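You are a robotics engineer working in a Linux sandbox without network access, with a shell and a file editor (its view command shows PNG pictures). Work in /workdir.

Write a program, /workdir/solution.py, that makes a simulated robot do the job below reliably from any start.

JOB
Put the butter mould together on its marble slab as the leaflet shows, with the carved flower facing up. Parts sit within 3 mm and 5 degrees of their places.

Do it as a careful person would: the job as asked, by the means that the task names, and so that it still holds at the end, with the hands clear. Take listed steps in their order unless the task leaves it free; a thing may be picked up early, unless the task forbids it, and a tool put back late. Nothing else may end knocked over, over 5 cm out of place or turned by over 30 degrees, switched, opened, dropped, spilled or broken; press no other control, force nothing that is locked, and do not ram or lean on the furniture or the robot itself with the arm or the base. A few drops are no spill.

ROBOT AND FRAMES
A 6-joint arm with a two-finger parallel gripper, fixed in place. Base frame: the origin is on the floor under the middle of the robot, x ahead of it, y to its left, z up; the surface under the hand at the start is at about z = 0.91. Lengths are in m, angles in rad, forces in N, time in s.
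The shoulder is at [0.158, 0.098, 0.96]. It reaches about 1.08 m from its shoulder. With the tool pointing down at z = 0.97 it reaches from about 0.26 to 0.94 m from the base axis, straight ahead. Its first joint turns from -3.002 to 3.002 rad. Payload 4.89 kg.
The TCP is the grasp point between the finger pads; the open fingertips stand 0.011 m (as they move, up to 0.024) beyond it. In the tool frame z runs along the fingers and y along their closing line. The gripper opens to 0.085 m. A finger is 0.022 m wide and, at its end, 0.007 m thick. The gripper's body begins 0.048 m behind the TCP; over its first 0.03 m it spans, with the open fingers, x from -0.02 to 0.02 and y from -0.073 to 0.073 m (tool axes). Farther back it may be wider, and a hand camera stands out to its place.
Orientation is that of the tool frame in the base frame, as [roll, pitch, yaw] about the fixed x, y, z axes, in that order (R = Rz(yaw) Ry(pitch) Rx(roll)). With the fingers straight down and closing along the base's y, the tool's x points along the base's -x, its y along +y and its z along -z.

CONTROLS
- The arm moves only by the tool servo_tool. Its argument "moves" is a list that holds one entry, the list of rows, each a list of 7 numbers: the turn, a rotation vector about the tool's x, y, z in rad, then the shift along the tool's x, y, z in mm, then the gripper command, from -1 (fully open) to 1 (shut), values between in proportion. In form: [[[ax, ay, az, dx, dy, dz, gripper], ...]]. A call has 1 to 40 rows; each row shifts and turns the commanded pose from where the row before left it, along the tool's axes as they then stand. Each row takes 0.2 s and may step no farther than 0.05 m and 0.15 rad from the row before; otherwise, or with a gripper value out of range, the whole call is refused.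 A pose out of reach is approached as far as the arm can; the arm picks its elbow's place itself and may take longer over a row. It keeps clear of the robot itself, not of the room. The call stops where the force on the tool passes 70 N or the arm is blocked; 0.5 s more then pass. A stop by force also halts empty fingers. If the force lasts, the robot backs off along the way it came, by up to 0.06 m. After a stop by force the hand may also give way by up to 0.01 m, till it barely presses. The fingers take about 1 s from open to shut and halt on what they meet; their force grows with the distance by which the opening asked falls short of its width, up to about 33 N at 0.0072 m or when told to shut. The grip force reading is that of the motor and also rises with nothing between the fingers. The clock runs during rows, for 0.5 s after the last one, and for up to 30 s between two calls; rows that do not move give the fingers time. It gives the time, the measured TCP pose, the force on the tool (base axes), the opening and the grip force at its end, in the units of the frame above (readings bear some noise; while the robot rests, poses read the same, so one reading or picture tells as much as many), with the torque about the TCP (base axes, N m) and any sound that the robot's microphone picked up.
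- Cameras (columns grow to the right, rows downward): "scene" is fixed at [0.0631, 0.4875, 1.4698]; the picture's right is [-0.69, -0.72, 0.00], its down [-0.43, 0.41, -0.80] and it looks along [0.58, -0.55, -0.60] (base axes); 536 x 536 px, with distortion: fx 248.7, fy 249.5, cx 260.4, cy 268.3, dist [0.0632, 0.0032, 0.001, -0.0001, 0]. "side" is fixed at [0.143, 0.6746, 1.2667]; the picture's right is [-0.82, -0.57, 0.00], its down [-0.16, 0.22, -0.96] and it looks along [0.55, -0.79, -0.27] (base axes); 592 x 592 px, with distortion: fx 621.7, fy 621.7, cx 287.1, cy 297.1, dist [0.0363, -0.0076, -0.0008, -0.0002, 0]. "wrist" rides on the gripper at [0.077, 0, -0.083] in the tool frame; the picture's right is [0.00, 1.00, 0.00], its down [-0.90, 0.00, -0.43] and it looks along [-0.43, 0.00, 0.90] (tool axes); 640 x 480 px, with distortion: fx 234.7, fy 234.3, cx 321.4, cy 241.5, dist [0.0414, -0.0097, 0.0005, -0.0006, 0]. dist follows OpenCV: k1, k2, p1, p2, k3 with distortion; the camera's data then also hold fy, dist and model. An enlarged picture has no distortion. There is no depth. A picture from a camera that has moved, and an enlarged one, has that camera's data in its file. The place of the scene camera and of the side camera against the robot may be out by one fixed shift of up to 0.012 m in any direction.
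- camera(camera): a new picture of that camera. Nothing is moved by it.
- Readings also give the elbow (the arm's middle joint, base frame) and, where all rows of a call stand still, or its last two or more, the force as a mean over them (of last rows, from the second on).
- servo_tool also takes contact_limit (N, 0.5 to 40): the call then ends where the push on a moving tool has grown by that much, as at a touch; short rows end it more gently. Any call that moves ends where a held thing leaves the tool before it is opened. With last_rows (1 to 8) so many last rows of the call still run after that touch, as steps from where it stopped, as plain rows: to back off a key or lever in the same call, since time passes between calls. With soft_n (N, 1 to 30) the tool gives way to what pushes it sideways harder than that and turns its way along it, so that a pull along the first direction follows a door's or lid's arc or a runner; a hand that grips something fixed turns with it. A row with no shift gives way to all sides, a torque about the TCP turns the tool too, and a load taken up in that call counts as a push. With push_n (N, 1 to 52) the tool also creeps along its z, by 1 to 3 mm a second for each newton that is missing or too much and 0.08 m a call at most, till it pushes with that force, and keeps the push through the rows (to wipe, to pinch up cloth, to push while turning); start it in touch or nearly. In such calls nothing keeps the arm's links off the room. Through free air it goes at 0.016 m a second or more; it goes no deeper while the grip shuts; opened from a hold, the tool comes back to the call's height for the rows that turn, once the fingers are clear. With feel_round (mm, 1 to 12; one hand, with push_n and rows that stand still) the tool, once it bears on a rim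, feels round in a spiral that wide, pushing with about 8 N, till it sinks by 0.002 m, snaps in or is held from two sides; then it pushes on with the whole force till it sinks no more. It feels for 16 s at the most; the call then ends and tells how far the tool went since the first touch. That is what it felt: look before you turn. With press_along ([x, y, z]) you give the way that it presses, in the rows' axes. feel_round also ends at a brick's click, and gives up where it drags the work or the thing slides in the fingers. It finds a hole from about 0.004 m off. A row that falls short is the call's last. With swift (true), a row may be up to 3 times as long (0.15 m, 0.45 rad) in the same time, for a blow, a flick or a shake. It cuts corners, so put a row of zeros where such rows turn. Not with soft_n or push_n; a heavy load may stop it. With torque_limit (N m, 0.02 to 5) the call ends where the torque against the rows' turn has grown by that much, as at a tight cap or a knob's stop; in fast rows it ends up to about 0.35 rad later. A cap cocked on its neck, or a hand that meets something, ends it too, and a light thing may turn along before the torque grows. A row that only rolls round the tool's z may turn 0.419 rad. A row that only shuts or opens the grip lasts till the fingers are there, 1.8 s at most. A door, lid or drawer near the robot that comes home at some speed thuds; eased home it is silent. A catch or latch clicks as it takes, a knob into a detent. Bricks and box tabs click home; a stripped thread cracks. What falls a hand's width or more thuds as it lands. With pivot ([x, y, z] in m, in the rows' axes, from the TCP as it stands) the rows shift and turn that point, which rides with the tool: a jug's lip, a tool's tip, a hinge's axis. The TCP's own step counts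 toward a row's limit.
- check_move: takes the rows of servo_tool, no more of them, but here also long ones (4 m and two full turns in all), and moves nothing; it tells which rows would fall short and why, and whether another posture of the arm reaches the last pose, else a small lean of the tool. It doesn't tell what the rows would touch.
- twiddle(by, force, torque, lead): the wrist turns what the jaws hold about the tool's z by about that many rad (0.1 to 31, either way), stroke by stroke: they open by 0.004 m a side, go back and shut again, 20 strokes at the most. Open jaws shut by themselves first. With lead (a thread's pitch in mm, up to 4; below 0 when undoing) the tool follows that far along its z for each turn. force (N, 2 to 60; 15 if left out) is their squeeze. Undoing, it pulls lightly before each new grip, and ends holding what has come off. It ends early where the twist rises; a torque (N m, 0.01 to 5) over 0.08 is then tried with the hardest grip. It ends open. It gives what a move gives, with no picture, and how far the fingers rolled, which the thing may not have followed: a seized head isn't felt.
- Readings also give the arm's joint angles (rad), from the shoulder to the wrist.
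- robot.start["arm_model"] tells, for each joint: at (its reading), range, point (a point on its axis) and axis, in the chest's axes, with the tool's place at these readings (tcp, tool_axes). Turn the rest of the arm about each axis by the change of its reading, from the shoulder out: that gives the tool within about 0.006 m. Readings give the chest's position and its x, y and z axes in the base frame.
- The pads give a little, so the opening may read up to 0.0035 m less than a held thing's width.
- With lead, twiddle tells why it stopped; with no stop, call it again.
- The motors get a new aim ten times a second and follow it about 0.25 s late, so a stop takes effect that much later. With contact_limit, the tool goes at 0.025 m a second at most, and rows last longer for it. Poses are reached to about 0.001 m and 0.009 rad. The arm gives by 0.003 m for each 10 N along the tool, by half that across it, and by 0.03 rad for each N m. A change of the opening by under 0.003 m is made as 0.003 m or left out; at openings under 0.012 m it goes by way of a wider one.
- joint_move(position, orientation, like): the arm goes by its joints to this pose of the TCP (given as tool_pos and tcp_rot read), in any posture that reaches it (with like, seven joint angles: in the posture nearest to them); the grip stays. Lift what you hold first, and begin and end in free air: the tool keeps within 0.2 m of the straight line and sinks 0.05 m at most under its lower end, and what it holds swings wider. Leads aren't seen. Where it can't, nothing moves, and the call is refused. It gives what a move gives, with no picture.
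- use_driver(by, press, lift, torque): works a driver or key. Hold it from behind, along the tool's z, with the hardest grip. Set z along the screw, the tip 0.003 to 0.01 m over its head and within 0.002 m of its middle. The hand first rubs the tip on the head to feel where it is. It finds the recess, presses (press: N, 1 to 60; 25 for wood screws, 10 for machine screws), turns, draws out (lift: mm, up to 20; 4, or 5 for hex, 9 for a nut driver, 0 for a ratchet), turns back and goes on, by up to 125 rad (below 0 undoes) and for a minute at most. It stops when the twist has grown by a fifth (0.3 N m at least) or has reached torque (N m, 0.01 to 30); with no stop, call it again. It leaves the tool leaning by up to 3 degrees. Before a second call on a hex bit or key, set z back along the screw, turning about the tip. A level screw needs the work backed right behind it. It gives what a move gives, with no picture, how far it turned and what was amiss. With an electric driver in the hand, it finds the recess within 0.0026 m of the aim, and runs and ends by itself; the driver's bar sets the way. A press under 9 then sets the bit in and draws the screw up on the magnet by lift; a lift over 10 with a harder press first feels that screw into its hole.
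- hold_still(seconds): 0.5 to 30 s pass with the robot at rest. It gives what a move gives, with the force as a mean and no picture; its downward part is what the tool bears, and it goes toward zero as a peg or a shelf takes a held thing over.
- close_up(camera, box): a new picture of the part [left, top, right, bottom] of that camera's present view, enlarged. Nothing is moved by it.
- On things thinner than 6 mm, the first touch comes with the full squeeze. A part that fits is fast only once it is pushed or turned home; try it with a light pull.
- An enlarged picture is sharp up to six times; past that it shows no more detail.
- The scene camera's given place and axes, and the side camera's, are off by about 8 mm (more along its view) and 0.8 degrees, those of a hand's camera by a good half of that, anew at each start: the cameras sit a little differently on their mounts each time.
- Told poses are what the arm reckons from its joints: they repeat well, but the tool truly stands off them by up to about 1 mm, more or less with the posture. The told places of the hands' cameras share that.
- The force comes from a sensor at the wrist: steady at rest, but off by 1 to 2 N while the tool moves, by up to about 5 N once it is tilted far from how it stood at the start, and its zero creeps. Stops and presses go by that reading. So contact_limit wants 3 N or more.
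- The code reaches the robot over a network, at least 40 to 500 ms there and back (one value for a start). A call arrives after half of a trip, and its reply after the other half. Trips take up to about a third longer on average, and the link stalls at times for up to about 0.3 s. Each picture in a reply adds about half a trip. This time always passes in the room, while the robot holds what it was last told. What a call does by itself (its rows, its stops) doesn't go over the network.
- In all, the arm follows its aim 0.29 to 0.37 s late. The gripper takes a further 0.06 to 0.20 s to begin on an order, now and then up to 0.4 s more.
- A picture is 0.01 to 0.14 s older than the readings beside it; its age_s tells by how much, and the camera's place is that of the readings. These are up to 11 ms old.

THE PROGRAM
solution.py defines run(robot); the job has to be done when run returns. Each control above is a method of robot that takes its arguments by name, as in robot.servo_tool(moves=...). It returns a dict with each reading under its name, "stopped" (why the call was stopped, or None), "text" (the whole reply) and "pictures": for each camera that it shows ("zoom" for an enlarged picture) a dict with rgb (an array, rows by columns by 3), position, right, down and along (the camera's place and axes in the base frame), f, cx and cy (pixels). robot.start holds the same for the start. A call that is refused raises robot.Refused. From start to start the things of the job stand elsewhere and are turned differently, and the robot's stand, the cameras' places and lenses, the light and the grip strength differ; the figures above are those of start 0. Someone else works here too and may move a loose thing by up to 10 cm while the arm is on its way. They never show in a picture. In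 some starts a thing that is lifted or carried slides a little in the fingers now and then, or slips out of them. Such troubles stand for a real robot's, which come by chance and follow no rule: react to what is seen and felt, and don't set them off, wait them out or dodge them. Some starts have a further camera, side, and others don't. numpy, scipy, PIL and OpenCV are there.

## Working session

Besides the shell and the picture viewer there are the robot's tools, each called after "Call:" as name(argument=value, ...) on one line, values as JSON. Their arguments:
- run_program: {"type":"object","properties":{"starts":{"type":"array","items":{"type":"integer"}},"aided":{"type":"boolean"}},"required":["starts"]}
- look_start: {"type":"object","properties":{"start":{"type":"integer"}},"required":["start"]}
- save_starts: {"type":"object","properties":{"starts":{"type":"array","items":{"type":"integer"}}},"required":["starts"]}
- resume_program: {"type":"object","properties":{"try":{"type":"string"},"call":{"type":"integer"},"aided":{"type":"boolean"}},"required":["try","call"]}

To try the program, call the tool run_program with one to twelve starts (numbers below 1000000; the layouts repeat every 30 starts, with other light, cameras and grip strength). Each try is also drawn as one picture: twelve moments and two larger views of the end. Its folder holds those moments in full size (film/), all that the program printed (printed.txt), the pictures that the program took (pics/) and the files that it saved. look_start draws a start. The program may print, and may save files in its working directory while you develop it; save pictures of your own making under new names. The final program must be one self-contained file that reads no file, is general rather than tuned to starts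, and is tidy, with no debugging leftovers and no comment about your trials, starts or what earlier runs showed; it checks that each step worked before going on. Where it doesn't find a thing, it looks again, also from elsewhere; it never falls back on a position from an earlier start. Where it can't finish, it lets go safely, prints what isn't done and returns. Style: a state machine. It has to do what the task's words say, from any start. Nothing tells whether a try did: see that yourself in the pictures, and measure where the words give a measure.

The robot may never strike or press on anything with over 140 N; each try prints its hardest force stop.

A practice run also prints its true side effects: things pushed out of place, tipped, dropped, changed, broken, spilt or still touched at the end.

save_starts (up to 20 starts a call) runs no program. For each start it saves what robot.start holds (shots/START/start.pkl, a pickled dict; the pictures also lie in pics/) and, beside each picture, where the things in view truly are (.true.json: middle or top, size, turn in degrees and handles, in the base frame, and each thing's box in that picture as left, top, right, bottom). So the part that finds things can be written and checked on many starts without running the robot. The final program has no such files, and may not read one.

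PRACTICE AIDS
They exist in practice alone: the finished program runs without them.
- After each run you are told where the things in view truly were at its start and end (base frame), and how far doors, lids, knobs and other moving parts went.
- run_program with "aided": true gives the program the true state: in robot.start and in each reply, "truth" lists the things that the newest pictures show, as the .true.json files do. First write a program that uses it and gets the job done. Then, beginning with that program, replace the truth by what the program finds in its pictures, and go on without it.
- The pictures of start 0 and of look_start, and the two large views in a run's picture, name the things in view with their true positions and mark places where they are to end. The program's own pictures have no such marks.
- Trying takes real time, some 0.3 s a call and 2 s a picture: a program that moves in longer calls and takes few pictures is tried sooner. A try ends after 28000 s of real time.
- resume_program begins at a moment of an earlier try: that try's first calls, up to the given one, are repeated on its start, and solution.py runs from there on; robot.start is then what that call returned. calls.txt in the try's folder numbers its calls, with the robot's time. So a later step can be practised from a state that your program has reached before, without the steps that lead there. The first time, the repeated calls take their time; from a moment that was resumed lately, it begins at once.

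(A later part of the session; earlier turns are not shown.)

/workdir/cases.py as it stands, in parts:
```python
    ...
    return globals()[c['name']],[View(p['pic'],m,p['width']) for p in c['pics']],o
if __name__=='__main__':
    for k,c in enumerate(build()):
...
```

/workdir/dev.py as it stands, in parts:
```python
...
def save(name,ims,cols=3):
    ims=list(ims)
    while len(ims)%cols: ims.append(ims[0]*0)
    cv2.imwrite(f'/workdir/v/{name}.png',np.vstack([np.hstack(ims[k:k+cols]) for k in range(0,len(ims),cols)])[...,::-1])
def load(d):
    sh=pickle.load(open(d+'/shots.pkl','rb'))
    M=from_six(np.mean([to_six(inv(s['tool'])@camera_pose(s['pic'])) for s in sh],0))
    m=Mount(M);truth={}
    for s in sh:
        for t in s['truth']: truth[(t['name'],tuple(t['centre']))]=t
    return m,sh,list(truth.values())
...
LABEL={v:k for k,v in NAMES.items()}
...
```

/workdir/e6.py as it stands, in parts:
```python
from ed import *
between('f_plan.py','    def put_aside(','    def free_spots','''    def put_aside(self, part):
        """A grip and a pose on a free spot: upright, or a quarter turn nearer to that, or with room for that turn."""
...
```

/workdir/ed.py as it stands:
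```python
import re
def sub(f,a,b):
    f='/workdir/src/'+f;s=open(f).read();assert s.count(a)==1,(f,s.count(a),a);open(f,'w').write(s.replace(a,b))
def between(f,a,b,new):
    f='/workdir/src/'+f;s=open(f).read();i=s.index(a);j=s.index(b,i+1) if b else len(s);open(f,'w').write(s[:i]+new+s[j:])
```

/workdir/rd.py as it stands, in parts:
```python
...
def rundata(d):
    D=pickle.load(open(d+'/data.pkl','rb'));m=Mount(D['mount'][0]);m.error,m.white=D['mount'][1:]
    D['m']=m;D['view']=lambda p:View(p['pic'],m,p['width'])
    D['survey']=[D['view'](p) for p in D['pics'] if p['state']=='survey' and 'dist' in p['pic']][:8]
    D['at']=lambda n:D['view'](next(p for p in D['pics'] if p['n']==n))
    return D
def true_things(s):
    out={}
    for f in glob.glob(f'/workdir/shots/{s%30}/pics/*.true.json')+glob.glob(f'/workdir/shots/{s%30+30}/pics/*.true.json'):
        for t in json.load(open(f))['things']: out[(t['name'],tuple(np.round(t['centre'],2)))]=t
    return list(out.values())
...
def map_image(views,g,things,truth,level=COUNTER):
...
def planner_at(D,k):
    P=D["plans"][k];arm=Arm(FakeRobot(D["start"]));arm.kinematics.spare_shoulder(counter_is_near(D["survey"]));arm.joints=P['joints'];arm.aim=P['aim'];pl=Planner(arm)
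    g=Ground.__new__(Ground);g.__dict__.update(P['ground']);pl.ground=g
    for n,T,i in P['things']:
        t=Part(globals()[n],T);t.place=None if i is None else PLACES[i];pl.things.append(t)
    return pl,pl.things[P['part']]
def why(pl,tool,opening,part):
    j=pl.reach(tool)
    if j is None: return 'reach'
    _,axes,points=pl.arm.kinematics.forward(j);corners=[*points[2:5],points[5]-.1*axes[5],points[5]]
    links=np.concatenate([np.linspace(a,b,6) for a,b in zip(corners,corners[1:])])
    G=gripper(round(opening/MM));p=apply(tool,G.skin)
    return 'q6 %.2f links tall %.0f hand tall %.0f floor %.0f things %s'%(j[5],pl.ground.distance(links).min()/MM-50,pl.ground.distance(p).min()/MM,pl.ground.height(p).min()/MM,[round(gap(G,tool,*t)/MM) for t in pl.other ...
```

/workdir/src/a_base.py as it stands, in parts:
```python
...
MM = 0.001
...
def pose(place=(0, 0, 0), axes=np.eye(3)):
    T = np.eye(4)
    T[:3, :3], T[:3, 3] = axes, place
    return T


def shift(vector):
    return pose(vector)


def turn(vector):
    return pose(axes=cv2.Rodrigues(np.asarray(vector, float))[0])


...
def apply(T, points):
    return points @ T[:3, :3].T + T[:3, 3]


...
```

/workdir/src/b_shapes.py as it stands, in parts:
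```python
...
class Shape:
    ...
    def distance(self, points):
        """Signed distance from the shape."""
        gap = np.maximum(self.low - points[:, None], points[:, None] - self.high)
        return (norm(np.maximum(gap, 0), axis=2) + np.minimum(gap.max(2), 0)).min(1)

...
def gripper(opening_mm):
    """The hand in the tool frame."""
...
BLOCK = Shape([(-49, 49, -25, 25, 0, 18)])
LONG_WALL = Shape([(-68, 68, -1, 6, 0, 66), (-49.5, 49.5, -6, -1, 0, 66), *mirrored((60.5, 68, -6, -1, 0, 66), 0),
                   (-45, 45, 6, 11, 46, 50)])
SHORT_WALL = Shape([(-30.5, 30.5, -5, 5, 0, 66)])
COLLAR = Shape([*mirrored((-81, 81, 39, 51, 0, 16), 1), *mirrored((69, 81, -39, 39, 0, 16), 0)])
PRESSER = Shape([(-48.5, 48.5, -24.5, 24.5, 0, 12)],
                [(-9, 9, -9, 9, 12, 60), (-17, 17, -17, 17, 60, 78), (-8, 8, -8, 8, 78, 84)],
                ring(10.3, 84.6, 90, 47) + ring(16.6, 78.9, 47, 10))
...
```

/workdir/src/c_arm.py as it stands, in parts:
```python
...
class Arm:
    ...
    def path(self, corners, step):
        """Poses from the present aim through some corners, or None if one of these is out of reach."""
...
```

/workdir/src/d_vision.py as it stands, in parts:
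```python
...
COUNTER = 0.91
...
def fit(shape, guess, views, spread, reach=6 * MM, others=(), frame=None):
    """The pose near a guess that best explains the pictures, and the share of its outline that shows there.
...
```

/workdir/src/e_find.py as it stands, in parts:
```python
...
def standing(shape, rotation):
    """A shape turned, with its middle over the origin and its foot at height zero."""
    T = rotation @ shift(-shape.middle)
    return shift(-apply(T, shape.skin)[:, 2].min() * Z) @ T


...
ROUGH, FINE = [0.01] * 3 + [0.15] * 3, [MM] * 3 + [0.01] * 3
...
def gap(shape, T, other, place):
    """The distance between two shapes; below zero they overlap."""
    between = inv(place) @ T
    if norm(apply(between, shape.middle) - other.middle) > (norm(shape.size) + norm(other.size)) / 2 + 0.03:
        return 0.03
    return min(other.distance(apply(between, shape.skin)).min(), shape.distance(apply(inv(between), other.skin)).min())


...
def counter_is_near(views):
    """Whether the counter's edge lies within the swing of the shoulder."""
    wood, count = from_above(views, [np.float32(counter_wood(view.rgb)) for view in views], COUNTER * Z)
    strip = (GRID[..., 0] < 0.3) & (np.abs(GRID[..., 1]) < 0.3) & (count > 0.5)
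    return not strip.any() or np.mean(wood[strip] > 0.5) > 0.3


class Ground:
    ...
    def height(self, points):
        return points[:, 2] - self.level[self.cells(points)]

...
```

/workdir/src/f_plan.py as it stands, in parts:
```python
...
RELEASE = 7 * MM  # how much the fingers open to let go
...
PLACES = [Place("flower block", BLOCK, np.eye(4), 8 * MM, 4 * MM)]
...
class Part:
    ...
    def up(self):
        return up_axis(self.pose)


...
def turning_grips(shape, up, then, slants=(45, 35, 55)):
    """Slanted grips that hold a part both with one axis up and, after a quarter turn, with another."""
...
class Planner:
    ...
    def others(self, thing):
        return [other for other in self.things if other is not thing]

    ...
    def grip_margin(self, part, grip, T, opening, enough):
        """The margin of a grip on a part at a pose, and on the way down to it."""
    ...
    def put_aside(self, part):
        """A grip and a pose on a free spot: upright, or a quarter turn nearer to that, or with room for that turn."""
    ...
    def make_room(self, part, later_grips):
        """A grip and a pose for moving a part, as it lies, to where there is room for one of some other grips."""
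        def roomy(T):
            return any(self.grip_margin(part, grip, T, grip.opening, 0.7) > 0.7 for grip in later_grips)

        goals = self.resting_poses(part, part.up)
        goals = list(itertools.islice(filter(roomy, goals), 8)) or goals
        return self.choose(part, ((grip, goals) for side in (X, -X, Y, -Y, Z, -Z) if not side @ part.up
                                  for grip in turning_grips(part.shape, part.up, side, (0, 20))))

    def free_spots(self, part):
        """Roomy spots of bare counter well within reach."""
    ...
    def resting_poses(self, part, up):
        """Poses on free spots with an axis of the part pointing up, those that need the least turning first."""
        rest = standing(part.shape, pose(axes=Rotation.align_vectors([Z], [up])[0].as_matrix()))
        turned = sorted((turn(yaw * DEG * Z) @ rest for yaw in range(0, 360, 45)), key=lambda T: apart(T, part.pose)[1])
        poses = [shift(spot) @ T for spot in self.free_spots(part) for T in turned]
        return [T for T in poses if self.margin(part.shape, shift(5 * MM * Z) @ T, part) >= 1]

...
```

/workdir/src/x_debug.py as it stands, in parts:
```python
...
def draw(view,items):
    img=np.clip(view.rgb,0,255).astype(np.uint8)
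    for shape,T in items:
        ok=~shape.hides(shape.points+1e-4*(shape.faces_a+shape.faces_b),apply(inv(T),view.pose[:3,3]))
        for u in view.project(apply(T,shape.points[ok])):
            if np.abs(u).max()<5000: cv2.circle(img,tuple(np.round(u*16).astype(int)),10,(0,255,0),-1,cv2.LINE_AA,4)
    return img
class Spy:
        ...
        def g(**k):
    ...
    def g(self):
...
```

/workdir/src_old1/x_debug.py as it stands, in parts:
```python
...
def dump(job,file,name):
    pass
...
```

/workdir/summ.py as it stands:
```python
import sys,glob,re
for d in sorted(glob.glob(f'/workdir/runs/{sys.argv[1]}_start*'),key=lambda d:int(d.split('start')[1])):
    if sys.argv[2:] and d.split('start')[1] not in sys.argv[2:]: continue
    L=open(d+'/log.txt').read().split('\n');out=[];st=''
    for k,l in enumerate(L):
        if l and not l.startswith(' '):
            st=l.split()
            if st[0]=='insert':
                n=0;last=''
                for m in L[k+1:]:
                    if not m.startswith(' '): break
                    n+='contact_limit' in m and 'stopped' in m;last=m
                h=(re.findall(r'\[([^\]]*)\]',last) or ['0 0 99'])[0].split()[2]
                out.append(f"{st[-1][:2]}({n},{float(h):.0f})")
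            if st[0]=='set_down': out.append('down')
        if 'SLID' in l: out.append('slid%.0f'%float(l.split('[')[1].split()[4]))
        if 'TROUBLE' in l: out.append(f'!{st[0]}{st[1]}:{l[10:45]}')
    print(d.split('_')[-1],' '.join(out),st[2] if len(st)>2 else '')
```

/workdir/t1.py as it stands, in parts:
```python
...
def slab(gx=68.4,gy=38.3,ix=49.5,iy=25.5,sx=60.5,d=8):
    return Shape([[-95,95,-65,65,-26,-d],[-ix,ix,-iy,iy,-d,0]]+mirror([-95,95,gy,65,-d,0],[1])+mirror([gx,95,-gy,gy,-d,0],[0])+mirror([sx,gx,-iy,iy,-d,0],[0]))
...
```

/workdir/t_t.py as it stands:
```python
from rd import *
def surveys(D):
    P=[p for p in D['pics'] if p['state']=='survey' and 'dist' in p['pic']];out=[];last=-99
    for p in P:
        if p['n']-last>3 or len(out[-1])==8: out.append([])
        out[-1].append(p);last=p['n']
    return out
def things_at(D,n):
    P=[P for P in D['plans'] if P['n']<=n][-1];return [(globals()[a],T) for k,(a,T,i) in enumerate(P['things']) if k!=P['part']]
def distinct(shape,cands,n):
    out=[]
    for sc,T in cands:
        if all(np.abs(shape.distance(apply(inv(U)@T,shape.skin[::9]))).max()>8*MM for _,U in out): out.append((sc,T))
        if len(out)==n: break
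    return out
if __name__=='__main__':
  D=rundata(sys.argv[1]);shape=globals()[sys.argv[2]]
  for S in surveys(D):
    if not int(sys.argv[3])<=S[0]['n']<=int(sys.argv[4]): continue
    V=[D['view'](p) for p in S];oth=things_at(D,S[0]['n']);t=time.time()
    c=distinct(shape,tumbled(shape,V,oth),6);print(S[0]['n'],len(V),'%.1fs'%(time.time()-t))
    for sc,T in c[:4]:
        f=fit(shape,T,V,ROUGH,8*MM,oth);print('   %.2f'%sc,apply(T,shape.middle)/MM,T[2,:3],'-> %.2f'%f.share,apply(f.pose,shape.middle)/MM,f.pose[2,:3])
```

```bash
cd /workdir; python3 summ.py 025; grep -B22 -A9 "TROUBLE the long" runs/025_start72/log.txt | grep -v "  3  \[" | sed "s/{'contact_limit': 4}//; s/stopped in row.*//" | cut -c1-130; grep -h "REACH\|blocked" runs/02[45]_start*/log.txt | cut -c1-200 | head
```

```text
start68 BL(1,1) LO(1,1) LO(1,1) SH(1,0) SH(1,0) CO(0,12) PR(1,-1) t524
start69 BL(1,1) LO(1,-0) LO(4,42) LO(4,1) SH(1,0) SH(2,0) CO(0,12) PR(1,-1) t550
start70 !carry#39:the part has slipped out of the fin slid1 BL(1,0) LO(1,0) LO(4,0) SH(1,-0) !carry#185:the part has slipped out of the fin down SH(2,-0) CO(0,12) PR(1,0) t770
start71 BL(1,2) down down LO(1,0) LO(1,1) SH(2,0) SH(1,1) CO(0,12) PR(1,-0) t638
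start72 BL(0,1) LO(2,0) LO(4,42) slid2 LO(10,42) LO(7,7) !check#153:the long wall does not sit in its p LO(1,0) SH(1,0) SH(0,2) CO(0,11) PR(1,-0) t695
start73 BL(0,0) LO(1,0) LO(1,-0) SH(1,-1) SH(0,-1) CO(0,11) PR(0,-0) t512
start74 slid-2 BL(1,1) LO(1,-0) down slid4 LO(1,0) !take#129:the part has slipped out of the fin SH(1,-0) SH(1,1) CO(0,13) !carry#251:the part has slipped out of the fin PR(0,-0) t808
start75 BL(0,0) down down LO(3,-0) LO(1,0) SH(0,-0) SH(1,0) CO(0,12) PR(1,-0) t681
    #138 t310 37  [ 0.24 -0.23 11.14  0.06  0.11  0.25] F [ 0.9  0.8 -2. ] M [-0.11 -0.06 -0.09] w12.0 
    #139 t312 3  [ 0.92  0.33 13.8   0.06  0.16  0.25] F [ 1.1  0.8 -3.2] M [-0.09 -0.07 -0.06] w12.0 
    #140 t313 14  [ 1.07 -0.23 10.52 -0.04 -0.24  0.24] F [ 1.6  0.7 -2.8] M [-0.07  0.02 -0.08] w12.0 
    #141 t315 3  [ 0.13  0.74 14.02 -0.2   0.28  0.38] F [ 1.7  0.5 -2.9] M [-0.04  0.03 -0.07] w12.0 
    #142 t317 14  [ 0.64 -0.49  9.99 -0.29  0.05  0.2 ] F [ 1.5  1.  -2.8] M [-0.1   0.03 -0.08] w12.0 
    #143 t318 3  [ 0.28 -0.12 13.12  0.15  0.39  0.31] F [ 1.5  0.7 -3.5] M [-0.06 -0.04 -0.07] w12.0 
    #144 t320 14  [-0.54 -0.11  9.65  0.2   0.11  0.22] F [ 0.9  0.8 -2.8] M [-0.05  0.01 -0.04] w12.0 
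    #145 t321 3  [ 2.13 -0.16 12.89  0.16  0.05  0.19] F [ 1.5  1.1 -3.1] M [-0.13 -0.03 -0.11] w12.0 
    #146 t323 13  [ 1.9  -0.39  8.52  0.06 -0.12  0.25] F [ 1.8  0.9 -2.7] M [-0.1   0.05 -0.07] w12.0 
    #147 t324 3  [-0.88 -0.53 11.52 -0.15  0.39  0.24] F [ 1.9  1.  -3.3] M [-0.06  0.02 -0.08] w12.0 
    #148 t326 12  [-1.04 -0.49  7.29 -0.09  0.05  0.22] F [ 1.5  1.  -2.9] M [-0.11  0.03 -0.07] w12.0 
    #149 t328 3  [ 1.64  0.21 10.91 -0.14  0.28  0.13] F [ 1.8 -0.6 -3.2] M [-0.17  0.02 -0.1 ] w12.0 
    #150 t330 12  [ 1.83  0.49  6.69  0.16  0.05 -0.04] F [ 1.3  0.7 -3.1] M [-0.07 -0.01 -0.07] w12.0 
release #150 t330 LONG_WALL
check #153 t335 LONG_WALL
    fit #157 SLAB 0.98 [ 0.14  0.36  0.54 -0.05 -0.03  0.06]
    fit #157 LONG_WALL 0.89 [ 6.32  0.07  7.    0.29 -5.26  0.16]
    fit #157 LONG_WALL 0.74 [-0.03  0.01 -0.02 -0.09 -0.06 -0.01]
    fit #157 LONG_WALL 0.87 [ 0.   -0.01 -0.03  0.02 -0.02  0.01]
    fit #157 LONG_WALL 0.70 [ 0.13 -0.11 -0.05 -0.1  -0.07  0.01]
    fit #157 LONG_WALL 0.48 [-1.49 -0.46 -1.56 -0.   -0.   -1.47]
    fit #157 LONG_WALL 0.67 [ 3.52  1.1   3.7   1.51 -2.01 -0.74]
  TROUBLE the long wall does not sit in its place
recover #157 t341 LONG_WALL
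    #158 t343 3   F [-0.1 -0.7  0. ] M [ 0.1  -0.03 -0.03] w18.8 
survey #158 t343 LONG_WALL
   found [('SLAB', [612.0, -223.0, 928.0], [0.0, 0.0, 1.0]), ('COLLAR', [689.0, 1.0, 924.0], [0.0, 0.0, 1.0]), ('PRESSER', [752.0,
choose #177 t385 
inspect #177 t385 LONG_WALL
    identify 0.91 [ 0.2  -0.36  0.02 -0.26 -0.11  0.07]
   pose [ 628.67 -253.96  965.06] [0. 0. 1.] tilt 5.4
plan #181 t412 LONG_WALL
```

```bash
cd /workdir && cat > t51.py <<'EOF'
from rd import *
from t_t import surveys
import os
A=collections.defaultdict(list);B=collections.defaultdict(list)
for d in sorted(glob.glob('runs/02[1-9]_start*')):
    if not os.path.exists(d+'/data.pkl'): continue
    D=rundata(d)
    for S in list(surveys(D))[1:]:
        after=[P for P in D['plans'] if P['n']>S[-1]['n']]
        if not after or after[0]['n']-S[-1]['n']>12: continue
        V=[D['view'](p) for p in S];th=after[0]['things'];slab=th[0][1]
        for k,(n,T,i) in enumerate(th):
            if i is None: continue
            o=[(globals()[a],U) for j,(a,U,ii) in enumerate(th) if j!=k and (ii is not None or j==0)]
            A[n].append(round(fit(globals()[n],T,V,FINE,2*MM,o).evidence))
        done=[i for n,T,i in th if i is not None];o=[(globals()[a],U) for j,(a,U,ii) in enumerate(th) if (ii is not None or j==0)]
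        k=next(k for k in range(7) if k not in done);p=PLACES[k]
        B[p.name].append(round(fit(p.shape,slab@p.pose,V,FINE,2*MM,o).evidence))
for k,v in A.items(): print('in',k,len(v),sorted(v)[:10])
for k,v in B.items(): print('absent',k,sorted(v))
EOF
python3 t51.py
```

```text
bash: 10204 Killed                     python3 t51.py
```

```bash
cd /workdir && free -m | head -2; cat t_t.py | head -12; du -sm runs/02*/data.pkl | sort -n | tail -3; df -h /workdir | tail -1
```

```text
               total        used        free      shared  buff/cache   available
Mem:            3984         255        3825          13          55        3728
from rd import *
def surveys(D):
    P=[p for p in D['pics'] if p['state']=='survey' and 'dist' in p['pic']];out=[];last=-99
    for p in P:
        if p['n']-last>3 or len(out[-1])==8: out.append([])
        out[-1].append(p);last=p['n']
    return out
def things_at(D,n):
    P=[P for P in D['plans'] if P['n']<=n][-1];return [(globals()[a],T) for k,(a,T,i) in enumerate(P['things']) if k!=P['part']]
def distinct(shape,cands,n):
    out=[]
    for sc,T in cands:
206	runs/022_start46/data.pkl
227	runs/021_start37/data.pkl
239	runs/022_start44/data.pkl
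/dev/vda        252G   15G   67G  18% /
```

```bash
cd /workdir && sed -i 's/^    D=rundata(d)$/    import gc,resource;D=None;gc.collect();D=rundata(d)/' t51.py && echo "print(resource.getrusage(0).ru_maxrss//1000,'MB')" >> t51.py && python3 t51.py
```

```text
in BLOCK 51 [-40, -40, -36, -35, -33, -31, -31, -29, -29, -27]
in LONG_WALL 89 [-52, -7, -6, -6, 30, 41, 72, 92, 99, 116]
in SHORT_WALL 58 [-28, 28, 37, 38, 46, 46, 48, 49, 50, 54]
in COLLAR 10 [532, 543, 546, 572, 575, 579, 689, 700, 701, 833]
absent short wall [-21, -9, -8, -7, -4, -1, -1, 1, 2, 7, 7, 7, 9, 19, 22, 50, 51]
absent flower block [-68, -38, -23, -20, 11, 14, 17]
absent long wall [-98, -98, -93, -58, -56, -39, -37, 48, 158]
absent collar [-142, -137, -115, -103, -100, -92, -37, -36, -24, -21, 1, 39, 42, 65, 88]
absent presser [-67, -66, -58, -56, -43, -43, -39, -38, -37, -37]
804 MB
```

Call:
run_program(starts=[76,77,78,79,80,81,82,83])

```text
start 76: the program ran to its end; ended at 1400 s after 462 calls; force stops 0; side effects: none; picture: runs/026_start76/film.png
truly, at the start (base frame, m): marble slab middle [0.562, -0.25, 0.928], turned -179.0 degrees; long mould wall middle [0.656, -0.093, 0.943], turned 149.0 degrees; short mould wall middle [0.809, 0.07, 0.953], turned -81.0 degrees; long mould wall middle [0.872, -0.092, 0.953], turned 99.0 degrees; short mould wall middle [0.818, 0.011, 0.953], turned -81.0 degrees; carved flower block middle [0.511, 0.297, 0.929], turned -95.0 degrees; mould collar middle [0.417, 0.135, 0.924], turned -119.0 degrees; butter presser middle [0.592, 0.29, 0.962], turned -95.0 degrees; butter print board middle [0.543, 0.197, 0.915], turned -95.0 degrees
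truly, at the end (base frame, m): marble slab middle [0.562, -0.25, 0.928], turned -179.0 degrees; long mould wall middle [0.562, -0.215, 0.959], turned -179.0 degrees; short mould wall middle [0.617, -0.248, 0.959], turned 1.0 degrees; long mould wall middle [0.563, -0.284, 0.959], turned 1.0 degrees; short mould wall middle [0.775, -0.194, 0.923], turned -89.0 degrees; carved flower block middle [0.562, -0.25, 0.947], turned 1.0 degrees; mould collar middle [0.417, 0.135, 0.924], turned -119.0 degrees; butter presser middle [0.592, 0.29, 0.962], turned -95.0 degrees; bread bin lid middle [0.86, -0.36, 1.119], turned 90.0 degrees; bread bin middle [0.86, -0.36, 1.002], turned 90.0 degrees; dog treat middle [0.639, -0.564, 0.928], turned -90.0 degrees; yellow cone middle [0.753, -0.561, 0.945], turned -90.0 degrees; butter wall board middle [0.826, -0.039, 0.921], turned -81.0 degrees; dog treat middle [0.691, -0.591, 0.928], turned -90.0 degrees; dog treat middle [0.587, -0.591, 0.928], turned -90.0 degrees; dog treat middle [0.639, -0.618, 0.928], turned -90.0 degrees
truly, parts that move: spice carousel turntable turns from 0 (shut) to 360 (open) degrees: 0 at the start, 0 to 0 on the way, 0 at the end
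take: the part has slipped out of the fingers
carry: the part has slipped out of the fingers
plan: no grip leaves room for the hand
plan: no grip leaves room for the hand
plan: no grip leaves room for the hand
plan: no grip leaves room for the hand
plan: no grip leaves room for the hand
plan: no grip leaves room for the hand
plan: no grip leaves room for the hand
plan: no grip leaves room for the hand
plan: no grip leaves room for the hand
plan: no grip leaves room for the hand
plan: no grip leaves room for the hand
plan: no grip leaves room for the hand
Not done: the short wall is not in its place.
Not done: the collar is not in its place.
Not done: the presser is not in its place.
troubles 14 cpu 284

start 77: the program ran to its end; ended at 572 s after 224 calls; force stops 0; side effects: none; picture: runs/026_start77/film.png
truly, at the start (base frame, m): marble slab middle [0.582, -0.267, 0.928], turned 108.0 degrees; long mould wall middle [0.703, -0.061, 0.943], turned 99.0 degrees; short mould wall middle [0.855, 0.01, 0.953], turned -90.0 degrees; long mould wall middle [0.858, -0.142, 0.953], turned 82.0 degrees; short mould wall middle [0.855, -0.05, 0.953], turned -90.0 degrees; carved flower block middle [0.609, 0.272, 0.929], turned -80.0 degrees; mould collar middle [0.513, -0.072, 0.918], turned 11.0 degrees; butter presser middle [0.69, 0.286, 0.962], turned -80.0 degrees; butter print board middle [0.666, 0.183, 0.915], turned -80.0 degrees
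truly, at the end (base frame, m): marble slab middle [0.582, -0.267, 0.928], turned 108.0 degrees; long mould wall middle [0.549, -0.278, 0.959], turned -72.0 degrees; short mould wall middle [0.6, -0.319, 0.959], turned -72.0 degrees; long mould wall middle [0.615, -0.256, 0.959], turned 108.0 degrees; short mould wall middle [0.565, -0.215, 0.959], turned 108.0 degrees; carved flower block middle [0.582, -0.268, 0.947], turned -72.0 degrees; mould collar middle [0.582, -0.267, 0.984], turned -71.0 degrees; butter presser middle [0.582, -0.267, 0.998], turned -72.0 degrees; bread bin lid middle [0.86, -0.41, 1.119], turned 90.0 degrees; bread bin middle [0.86, -0.41, 1.002], turned 90.0 degrees; butter wall board middle [0.855, -0.1, 0.921], turned -90.0 degrees; yellow cone middle [0.753, -0.611, 0.945], turned -90.0 degrees; dog treat middle [0.639, -0.614, 0.928], turned -90.0 degrees; dog treat middle [0.691, -0.641, 0.928], turned -90.0 degrees
truly, parts that move: spice carousel turntable turns from 0 (shut) to 360 (open) degrees: 0 at the start, 0 to 0 on the way, 0 at the end
troubles 0 cpu 65

start 78: the program ran to its end; ended at 584 s after 227 calls; force stops 0; side effects: none; picture: runs/026_start78/film.png
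truly, at the start (base frame, m): marble slab middle [0.605, -0.113, 0.928], turned -110.0 degrees; long mould wall middle [0.728, 0.11, 0.943], turned -73.0 degrees; short mould wall middle [0.855, 0.11, 0.953], turned -90.0 degrees; long mould wall middle [0.893, -0.06, 0.953], turned 90.0 degrees; short mould wall middle [0.855, 0.05, 0.953], turned -90.0 degrees; carved flower block middle [0.504, 0.365, 0.929], turned -77.0 degrees; mould collar middle [0.501, 0.133, 0.925], turned 6.0 degrees; butter presser middle [0.584, 0.384, 0.962], turned -77.0 degrees; butter print board middle [0.567, 0.281, 0.915], turned -77.0 degrees
truly, at the end (base frame, m): marble slab middle [0.605, -0.113, 0.928], turned -110.0 degrees; long mould wall middle [0.573, -0.102, 0.959], turned -110.0 degrees; short mould wall middle [0.586, -0.166, 0.959], turned -110.0 degrees; long mould wall middle [0.638, -0.126, 0.959], turned 70.0 degrees; short mould wall middle [0.624, -0.062, 0.959], turned -110.0 degrees; carved flower block middle [0.605, -0.114, 0.947], turned -110.0 degrees; mould collar middle [0.606, -0.114, 0.984], turned 70.0 degrees; butter presser middle [0.606, -0.113, 0.998], turned -110.0 degrees; bread bin lid middle [0.86, -0.31, 1.119], turned 90.0 degrees; bread bin middle [0.86, -0.31, 1.002], turned 90.0 degrees; yellow cone middle [0.753, -0.511, 0.945], turned -90.0 degrees; butter wall board middle [0.855, 0.0, 0.921], turned -90.0 degrees; dog treat middle [0.639, -0.514, 0.928], turned -90.0 degrees; dog treat middle [0.691, -0.541, 0.928], turned -90.0 degrees; dog treat middle [0.587, -0.541, 0.928], turned -90.0 degrees; dog treat middle [0.639, -0.568, 0.928], turned -90.0 degrees
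truly, parts that move: spice carousel turntable turns from 0 (shut) to 360 (open) degrees: 0 at the start, 0 to 0 on the way, 0 at the end; toaster lever slides from 0 (shut) to 76 (open) mm: -0 at the start, -0 to -0 on the way, -0 at the end
troubles 0 cpu 58

start 79: the program ran to its end; ended at 766 s after 308 calls; force stops 0; side effects: none; picture: runs/026_start79/film.png
truly, at the start (base frame, m): marble slab middle [0.568, -0.131, 0.928], turned 41.0 degrees; long mould wall middle [0.713, -0.015, 0.943], turned -94.0 degrees; short mould wall middle [0.843, 0.068, 0.953], turned -88.0 degrees; long mould wall middle [0.854, -0.125, 0.953], turned -71.0 degrees; short mould wall middle [0.845, 0.008, 0.953], turned -88.0 degrees; carved flower block middle [0.537, 0.298, 0.929], turned -90.0 degrees; mould collar middle [0.538, 0.126, 0.928], turned -170.0 degrees; butter presser middle [0.619, 0.298, 0.962], turned -90.0 degrees; bread bin lid middle [0.86, -0.36, 1.119], turned 90.0 degrees; bread bin middle [0.86, -0.36, 1.002], turned 90.0 degrees; dog treat middle [0.639, -0.564, 0.928], turned -90.0 degrees; dog treat middle [0.587, -0.591, 0.928], turned -90.0 degrees
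truly, at the end (base frame, m): marble slab middle [0.568, -0.131, 0.928], turned 41.0 degrees; long mould wall middle [0.545, -0.104, 0.959], turned -139.0 degrees; short mould wall middle [0.527, -0.167, 0.959], turned -139.0 degrees; long mould wall middle [0.591, -0.157, 0.959], turned 41.0 degrees; short mould wall middle [0.609, -0.095, 0.959], turned 41.0 degrees; carved flower block middle [0.568, -0.131, 0.947], turned -139.0 degrees; mould collar middle [0.568, -0.13, 0.984], turned 41.0 degrees; butter presser middle [0.567, -0.131, 0.998], turned -139.0 degrees; butter print board middle [0.578, 0.201, 0.915], turned -90.0 degrees
truly, parts that move: spice carousel turntable turns from 0 (shut) to 360 (open) degrees: 0 at the start, 0 to 0 on the way, 0 at the end
take: the part has slipped out of the fingers
take: the part has slipped out of the fingers
take: the part has slipped out of the fingers
troubles 3 cpu 106

start 80: the program ran to its end; ended at 747 s after 287 calls; force stops 0; side effects: none; picture: runs/026_start80/film.png
truly, at the start (base frame, m): marble slab middle [0.63, -0.228, 0.928], turned -172.0 degrees; long mould wall middle [0.654, -0.067, 0.943], turned -11.0 degrees; short mould wall middle [0.896, 0.094, 0.953], turned -87.0 degrees; long mould wall middle [0.821, 0.265, 0.943], turned -88.0 degrees; short mould wall middle [0.899, 0.034, 0.953], turned -87.0 degrees; carved flower block middle [0.659, 0.376, 0.929], turned -99.0 degrees; mould collar middle [0.574, 0.142, 0.924], turned -148.0 degrees; butter presser middle [0.74, 0.363, 0.962], turned -99.0 degrees; butter print board middle [0.685, 0.274, 0.915], turned -99.0 degrees
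truly, at the end (base frame, m): marble slab middle [0.63, -0.228, 0.928], turned -172.0 degrees; long mould wall middle [0.635, -0.263, 0.959], turned 8.0 degrees; short mould wall middle [0.685, -0.221, 0.959], turned -172.0 degrees; long mould wall middle [0.626, -0.194, 0.959], turned -172.0 degrees; short mould wall middle [0.576, -0.236, 0.959], turned -172.0 degrees; carved flower block middle [0.631, -0.229, 0.947], turned -173.0 degrees; mould collar middle [0.63, -0.229, 0.984], turned 8.0 degrees; butter presser middle [0.631, -0.228, 0.998], turned -172.0 degrees; dog treat middle [0.637, -0.541, 0.928], turned -90.0 degrees; dog treat middle [0.689, -0.514, 0.928], turned -90.0 degrees; bread bin lid middle [0.91, -0.31, 1.119], turned 90.0 degrees; dog treat middle [0.689, -0.568, 0.928], turned -90.0 degrees; dog treat middle [0.637, -0.595, 0.928], turned -90.0 degrees; dog treat middle [0.741, -0.541, 0.928], turned -90.0 degrees; yellow cone middle [0.803, -0.511, 0.945], turned -90.0 degrees; dog treat middle [0.741, -0.595, 0.928], turned -90.0 degrees
truly, parts that move: spice carousel turntable turns from 0 (shut) to 360 (open) degrees: 0 at the start, 0 to 0 on the way, 0 at the end; toaster lever slides from 0 (shut) to 76 (open) mm: -0 at the start, -0 to -0 on the way, -0 at the end
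take: the part is no longer where it was seen
troubles 1 cpu 99

start 81: the program ran to its end; ended at 835 s after 326 calls; force stops 0; side effects: none; picture: runs/026_start81/film.png
truly, at the start (base frame, m): marble slab middle [0.556, -0.329, 0.928], turned -81.0 degrees; long mould wall middle [0.72, 0.027, 0.943], turned -67.0 degrees; short mould wall middle [0.855, 0.01, 0.953], turned -90.0 degrees; long mould wall middle [0.893, -0.16, 0.953], turned 90.0 degrees; short mould wall middle [0.855, -0.05, 0.953], turned -90.0 degrees; carved flower block middle [0.574, 0.273, 0.929], turned -94.0 degrees; mould collar middle [0.552, 0.007, 0.926], turned -137.0 degrees; butter presser middle [0.656, 0.267, 0.962], turned -94.0 degrees; bread bin lid middle [0.86, -0.41, 1.119], turned 90.0 degrees
truly, at the end (base frame, m): marble slab middle [0.556, -0.329, 0.928], turned -81.0 degrees; long mould wall middle [0.59, -0.324, 0.959], turned 99.0 degrees; short mould wall middle [0.565, -0.384, 0.959], turned -81.0 degrees; long mould wall middle [0.522, -0.335, 0.959], turned -81.0 degrees; short mould wall middle [0.547, -0.275, 0.959], turned 99.0 degrees; carved flower block middle [0.555, -0.329, 0.947], turned 99.0 degrees; mould collar middle [0.556, -0.329, 0.984], turned 99.0 degrees; butter presser middle [0.557, -0.329, 0.998], turned -81.0 degrees; dog treat middle [0.587, -0.641, 0.928], turned -90.0 degrees; bread bin lid middle [0.86, -0.41, 1.119], turned 90.0 degrees; dog treat middle [0.587, -0.695, 0.928], turned -90.0 degrees; dog treat middle [0.639, -0.668, 0.928], turned -90.0 degrees; yellow cone middle [0.753, -0.611, 0.945], turned -90.0 degrees
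truly, parts that move: spice carousel turntable turns from 0 (shut) to 360 (open) degrees: 0 at the start, 0 to 0 on the way, 0 at the end; toaster cancel button slides from 0 (shut) to 2 (open) mm: -0 at the start, -0 to -0 on the way, -0 at the end
carry: the part has slipped out of the fingers
carry: the part has slipped out of the fingers
troubles 2 cpu 139

start 82: the program ran to its end; ended at 715 s after 283 calls; force stops 0; side effects: none; picture: runs/026_start82/film.png
truly, at the start (base frame, m): marble slab middle [0.409, -0.065, 0.928], turned 25.0 degrees; long mould wall middle [0.652, -0.002, 0.943], turned -75.0 degrees; short mould wall middle [0.805, 0.11, 0.953], turned -90.0 degrees; long mould wall middle [0.79, 0.009, 0.953], turned -1.0 degrees; short mould wall middle [0.805, 0.05, 0.953], turned -90.0 degrees; carved flower block middle [0.479, 0.35, 0.929], turned -83.0 degrees; mould collar middle [0.411, 0.174, 0.924], turned 31.0 degrees; butter presser middle [0.56, 0.36, 0.962], turned -83.0 degrees; butter print board middle [0.531, 0.258, 0.915], turned -83.0 degrees
truly, at the end (base frame, m): marble slab middle [0.409, -0.065, 0.928], turned 25.0 degrees; long mould wall middle [0.395, -0.034, 0.959], turned -155.0 degrees; short mould wall middle [0.359, -0.089, 0.959], turned -155.0 degrees; long mould wall middle [0.424, -0.097, 0.959], turned 25.0 degrees; short mould wall middle [0.459, -0.042, 0.959], turned 25.0 degrees; carved flower block middle [0.409, -0.065, 0.947], turned -155.0 degrees; mould collar middle [0.409, -0.066, 0.984], turned 25.0 degrees; butter presser middle [0.41, -0.066, 0.998], turned -155.0 degrees
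truly, parts that move: spice carousel turntable turns from 0 (shut) to 360 (open) degrees: 0 at the start, 0 to 0 on the way, 0 at the end; toaster lever slides from 0 (shut) to 76 (open) mm: -0 at the start, -0 to -0 on the way, -0 at the end
carry: the part has slipped out of the fingers
carry: the part has slipped out of the fingers
troubles 2 cpu 87

start 83: the program ran to its end; ended at 770 s after 281 calls; force stops 0; side effects: none; picture: runs/026_start83/film.png
truly, at the start (base frame, m): marble slab middle [0.655, -0.334, 0.928], turned 97.0 degrees; long mould wall middle [0.615, -0.156, 0.943], turned -164.0 degrees; short mould wall middle [0.933, -0.035, 0.953], turned -85.0 degrees; long mould wall middle [0.798, 0.019, 0.943], turned -92.0 degrees; short mould wall middle [0.938, -0.095, 0.953], turned -85.0 degrees; carved flower block middle [0.642, 0.209, 0.929], turned -100.0 degrees; mould collar middle [0.523, 0.012, 0.924], turned -5.0 degrees; butter presser middle [0.723, 0.194, 0.962], turned -100.0 degrees; butter print board middle [0.665, 0.106, 0.915], turned -100.0 degrees
truly, at the end (base frame, m): marble slab middle [0.655, -0.334, 0.928], turned 97.0 degrees; long mould wall middle [0.621, -0.337, 0.959], turned -83.0 degrees; short mould wall middle [0.662, -0.388, 0.959], turned -83.0 degrees; long mould wall middle [0.69, -0.329, 0.959], turned 96.0 degrees; short mould wall middle [0.649, -0.279, 0.959], turned 96.0 degrees; carved flower block middle [0.656, -0.334, 0.947], turned -83.0 degrees; mould collar middle [0.656, -0.334, 0.984], turned -83.0 degrees; butter presser middle [0.656, -0.334, 0.998], turned -83.0 degrees
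truly, parts that move: spice carousel turntable turns from 0 (shut) to 360 (open) degrees: 0 at the start, 0 to 0 on the way, 0 at the end
carry: the part has slipped out of the fingers
take: the part is no longer where it was seen
troubles 2 cpu 83
```

```bash
cd /workdir && python3 summ.py 026 | cut -c1-260; cat > t52.py <<'EOF'
from rd import *
D=rundata('runs/026_start76')
k=next(k for k,P in enumerate(D['plans']) if P['things'][P['part']][0]=='SHORT_WALL' and abs(P['things'][P['part']][1][2,2])<.5)
pl,part=planner_at(D,k);P=D['plans'][k];print(k,P['n'],(part.middle/MM).round(),part.pose[:3,:3].round(2).tolist())
G=[g for side in (X,-X,Y,-Y,Z,-Z) if not side@part.up for g in turning_grips(part.shape,part.up,side,(0,20,35,45))]
tk=np.array([pl.grip_margin(part,g,part.pose,g.opening,-9) for g in G])
for b in np.argsort(-tk)[:4]: print('%.2f'%tk[b],(part.pose@G[b].tool)[:3,1].round(1),(part.pose@G[b].tool)[:3,2].round(1),G[b].opening,why(pl,part.pose@G[b].tool,G[b].opening,part))
ps=[p for p in D['pics'] if p['n']<=P['n']][-2:]
S=[D['view'](p) for p in D['pics'] if p['state']=='survey' and 'dist' in p['pic'] and p['n']<P['n']][-8:]
m=map_image(S,pl.ground,pl.things,true_things(76))[140:620,520:1160]
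save('a',[m,draw(D['view'](ps[0]),[part])],2)
EOF
python3 t52.py
```

```text
start76 BL(0,0) LO(1,1) LO(2,1) !take#113:the part has slipped out of the fin SH(1,-0) !carry#180:the part has slipped out of the fin !plan#203:no grip leaves room for the hand !plan#227:no grip leaves room for the hand !plan#251:no grip leaves room for the ha
start77 BL(1,0) LO(1,1) LO(2,1) SH(1,0) SH(1,1) CO(0,11) PR(1,0) t570
start78 BL(1,1) LO(4,43) LO(1,0) LO(1,1) SH(1,0) SH(2,4) slid1 CO(0,12) PR(0,-1) t581
start79 BL(1,0) slid-4 LO(1,1) LO(1,1) SH(1,-0) slid0 SH(1,4) !take#164:the part has slipped out of the fin !take#195:the part has slipped out of the fin !take#224:the part has slipped out of the fin CO(0,12) PR(1,-1) t764
start80 !take#30:the part is no longer where it was  BL(1,1) LO(1,0) slid2 LO(4,42) LO(10,42) slid1 LO(1,-1) SH(2,1) SH(1,1) CO(0,11) PR(0,-1) t744
start81 !carry#39:the part has slipped out of the fin !carry#72:the part has slipped out of the fin BL(2,2) LO(1,-0) LO(4,43) LO(6,0) SH(1,-1) slid-0 SH(4,77) slid1 SH(1,1) CO(0,12) PR(1,0) t833
start82 slid-2 BL(1,1) !carry#65:the part has slipped out of the fin LO(1,0) LO(1,0) SH(1,-0) SH(2,1) CO(0,12) !carry#234:the part has slipped out of the fin PR(0,-1) t713
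start83 slid-4 BL(1,1) LO(1,-0) slid-2 LO(1,1) SH(1,0) SH(0,1) !carry#177:the part has slipped out of the fin CO(0,12) !take#229:the part is no longer where it was  PR(0,-1) t767
6 203 [ 776. -194.  923.] [[0.01, 0.0, 1.0], [-0.96, 0.27, 0.01], [-0.27, -0.96, 0.0]]
1.20 [1. 0. 0.] [ 0.  -0.5 -0.9] 0.084 q6 1.27 links tall 52 hand tall 20 floor 13 things [61, 30, 81, 30, 92, 30, 30]
1.20 [1. 0. 0.] [ 0.  -0.5 -0.9] 0.075 q6 1.27 links tall 52 hand tall 20 floor 10 things [62, 30, 84, 30, 95, 30, 30]
1.20 [1. 0. 0.] [ 0.  -0.3 -0.9] 0.075 q6 1.23 links tall 38 hand tall 18 floor 11 things [61, 30, 80, 30, 91, 30, 30]
1.20 [1. 0. 0.] [ 0.  -0.3 -0.9] 0.084 q6 1.23 links tall 38 hand tall 20 floor 14 things [59, 30, 77, 30, 87, 30, 30]
```

View /workdir/v/a.png

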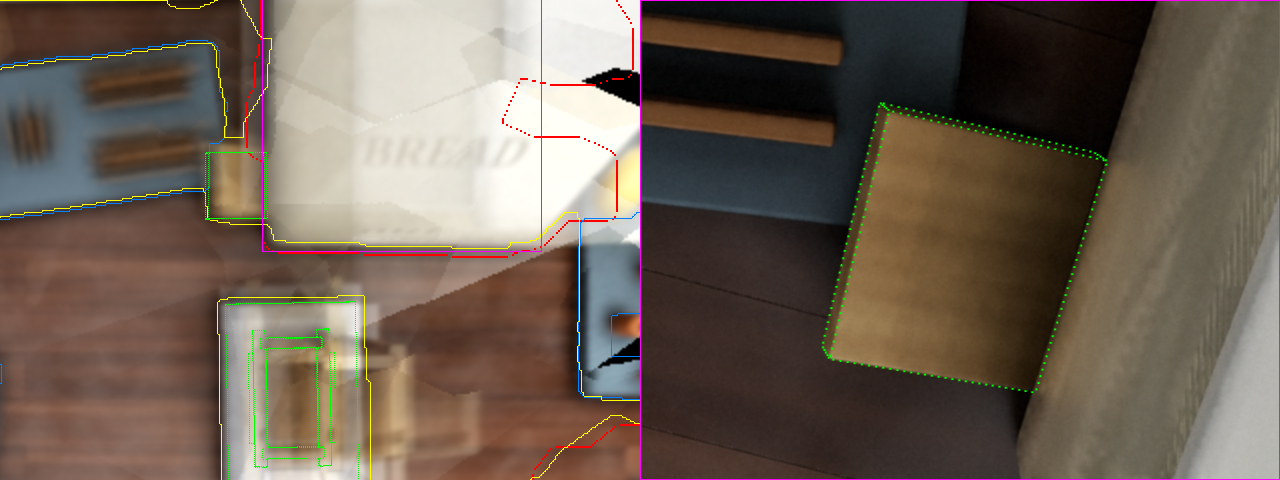

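```bash
cd /workdir && cat > t53.py <<'EOF'
from rd import *
D=rundata('runs/026_start76')
pl,part=planner_at(D,6)
print('spots',pl.free_spots(part),[len(pl.resting_poses(part,u)) for u in (Z,-Z,part.up)],part.up)
for name,G in (('turnZ',turning_grips(part.shape,part.up,Z)),('turn-Z',turning_grips(part.shape,part.up,-Z)),('turnX',turning_grips(part.shape,part.up,X)),('turn-X',turning_grips(part.shape,part.up,-X)),*(('shift%s'%s,turning_grips(part.shape,part.up,s,(0,20))) for s in (X,-X,Z,-Z))):
    G=list(G);tk=np.array([pl.grip_margin(part,g,part.pose,g.opening,-9) for g in G]);g=G[tk.argmax()]
    goals=pl.resting_poses(part,part.up)
    put=[pl.grip_margin(part,g,T,g.width+RELEASE,-9) for T in goals]
    print(name,len(G),'take %.2f'%tk.max(),(tk>.3).sum(),'put flat %.2f'%max(put),why(pl,goals[int(np.argmax(put))]@g.tool,g.width,part)[:60],'self %.1f'%(gap(gripper(round(g.width/MM)),g.tool,part.shape,np.eye(4))/MM))
EOF
python3 t53.py
```

```text
spots [array([ 0.64, -0.06,  0.91]), array([ 0.54, -0.06,  0.91]), array([ 0.44, -0.08,  0.91])] [24, 24, 24] [-0. -1. -0.]
turnZ 24 take -inf 0 put flat 1.15 q6 -0.69 links tall 79 hand tall 65 floor 2 things [97, 30,  self 0.0
turn-Z 24 take -2.30 0 put flat 1.15 q6 2.76 links tall 216 hand tall 153 floor 2 things [61, 99, self 0.0
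turnX 24 take -8.13 0 put flat 1.15 q6 1.71 links tall 127 hand tall 100 floor 2 things [33, 56, self 0.0
turn-X 24 take 1.20 18 put flat 1.15 q6 1.59 links tall 181 hand tall 177 floor 2 things [30, 30, self 0.0
shift[1. 0. 0.] 16 take -5.23 0 put flat 1.15 q6 1.23 links tall 126 hand tall 121 floor 2 things [97, 118 self 0.0
shift[-1. -0. -0.] 16 take -0.27 0 put flat 1.15 q6 1.41 links tall 198 hand tall 175 floor 2 things [132, 30 self 0.0
shift[0. 0. 1.] 16 take -5.05 0 put flat 1.15 q6 -0.32 links tall 124 hand tall 103 floor 2 things [63, 10 self 0.0
shift[-0. -0. -1.] 16 take -3.33 0 put flat 1.15 q6 2.75 links tall 174 hand tall 139 floor 2 things [63, 101 self 0.0
```

```bash
cd /workdir && python3 - <<'EOF'
from ed import *
sub('f_plan.py','turning_grips(part.shape, part.up, side, (0, 20))','turning_grips(part.shape, part.up, side, (0, 20, 35, 50))')
EOF
cat > mc_make.py <<'EOF'
from rd import *
import gc,os
rng=np.random.default_rng(1);out=[]
for d in sorted(glob.glob('runs/02[456]_start*')):
    D=None;gc.collect();D=rundata(d);near=counter_is_near(D['survey']);seen=set()
    for k,P in enumerate(D['plans']):
        key=sum(i is not None for n,T,i in P['things'])
        if key in seen: continue
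        seen.add(key)
        pl,part=planner_at(D,k);s=part.shape;got=0
        for _ in range(60):
            p=part.middle+rng.random()*(pl.things[0].middle-part.middle)+rng.normal(0,.035,3)
            ups={LONG_WALL:[Y,-Y],SHORT_WALL:[Y],BLOCK:[Z,-Z,Y],COLLAR:[Z],PRESSER:[Y,Y,Z]}[s];up=ups[rng.integers(len(ups))]
            T=shift([p[0],p[1],COUNTER])@turn(rng.random()*2*np.pi*Z)@standing(s,pose(axes=Rotation.align_vectors([Z],[up])[0].as_matrix()))
            T=shift(-pl.ground.height(apply(T,s.skin)).min()*Z)@T
            if pl.ground.distance(apply(T,s.skin)).min()<-.008 or min(gap(s,T,*t) for t in pl.others(part))<0: continue
            out.append(dict(d=d[5:],k=k,T=T,near=near));got+=1
            if got==2: break
    pickle.dump(dict(plans=D['plans'],start=D['start']),open('mc/'+d[5:]+'.pkl','wb'))
pickle.dump(out,open('mc/cases.pkl','wb'));print(len(out))
EOF
cat > mc.py <<'EOF'
from rd import *
import rd,functools
@functools.lru_cache(2)
def data(d): return pickle.load(open('mc/'+d+'.pkl','rb'))
def case(c):
    D=data(c['d']);rd.counter_is_near=lambda v:c['near'];D['survey']=None
    pl,part=planner_at(D,c['k']);part.pose=c['T'];return pl,part
C=pickle.load(open('mc/cases.pkl','rb'))
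def line(k,pl,part):
    s=part.shape;return '%d %s %s up%s tall %.0f things %.0f'%(k,LABEL[s][:12],(part.middle/MM).round()[:2],part.up.astype(int),pl.ground.distance(apply(part.pose,s.skin)).min()/MM,min(gap(s,part.pose,*t) for t in pl.others(part))/MM)
if __name__=='__main__':
    n=0
    for k in range(int(sys.argv[1]),len(C),2):
        pl,part=case(C[k]);n+=1
        if pl.put_aside(part) is None: print(line(k,pl,part),flush=True)
    print('of',n)
EOF
mkdir -p mc; python3 mc_make.py; export OMP_NUM_THREADS=1 OPENBLAS_NUM_THREADS=1; (timeout 500 python3 mc.py 0 > o0.txt 2>&1 & timeout 500 python3 mc.py 1 > o1.txt 2>&1; wait); cat o0.txt o1.txt
```

```text
332
0 carved flowe [630.  79.] up[0 0 1] tall 258 things 6
44 long mould w [ 472. -288.] up[ 0 -1  0] tall 113 things 6
200 long mould w [ 905. -112.] up[0 1 0] tall 17 things 30
of 166
167 butter press [ 607. -149.] up[0 1 0] tall 155 things 17
293 long mould w [ 817. -221.] up[ 0 -1  0] tall -2 things 30
of 166
```

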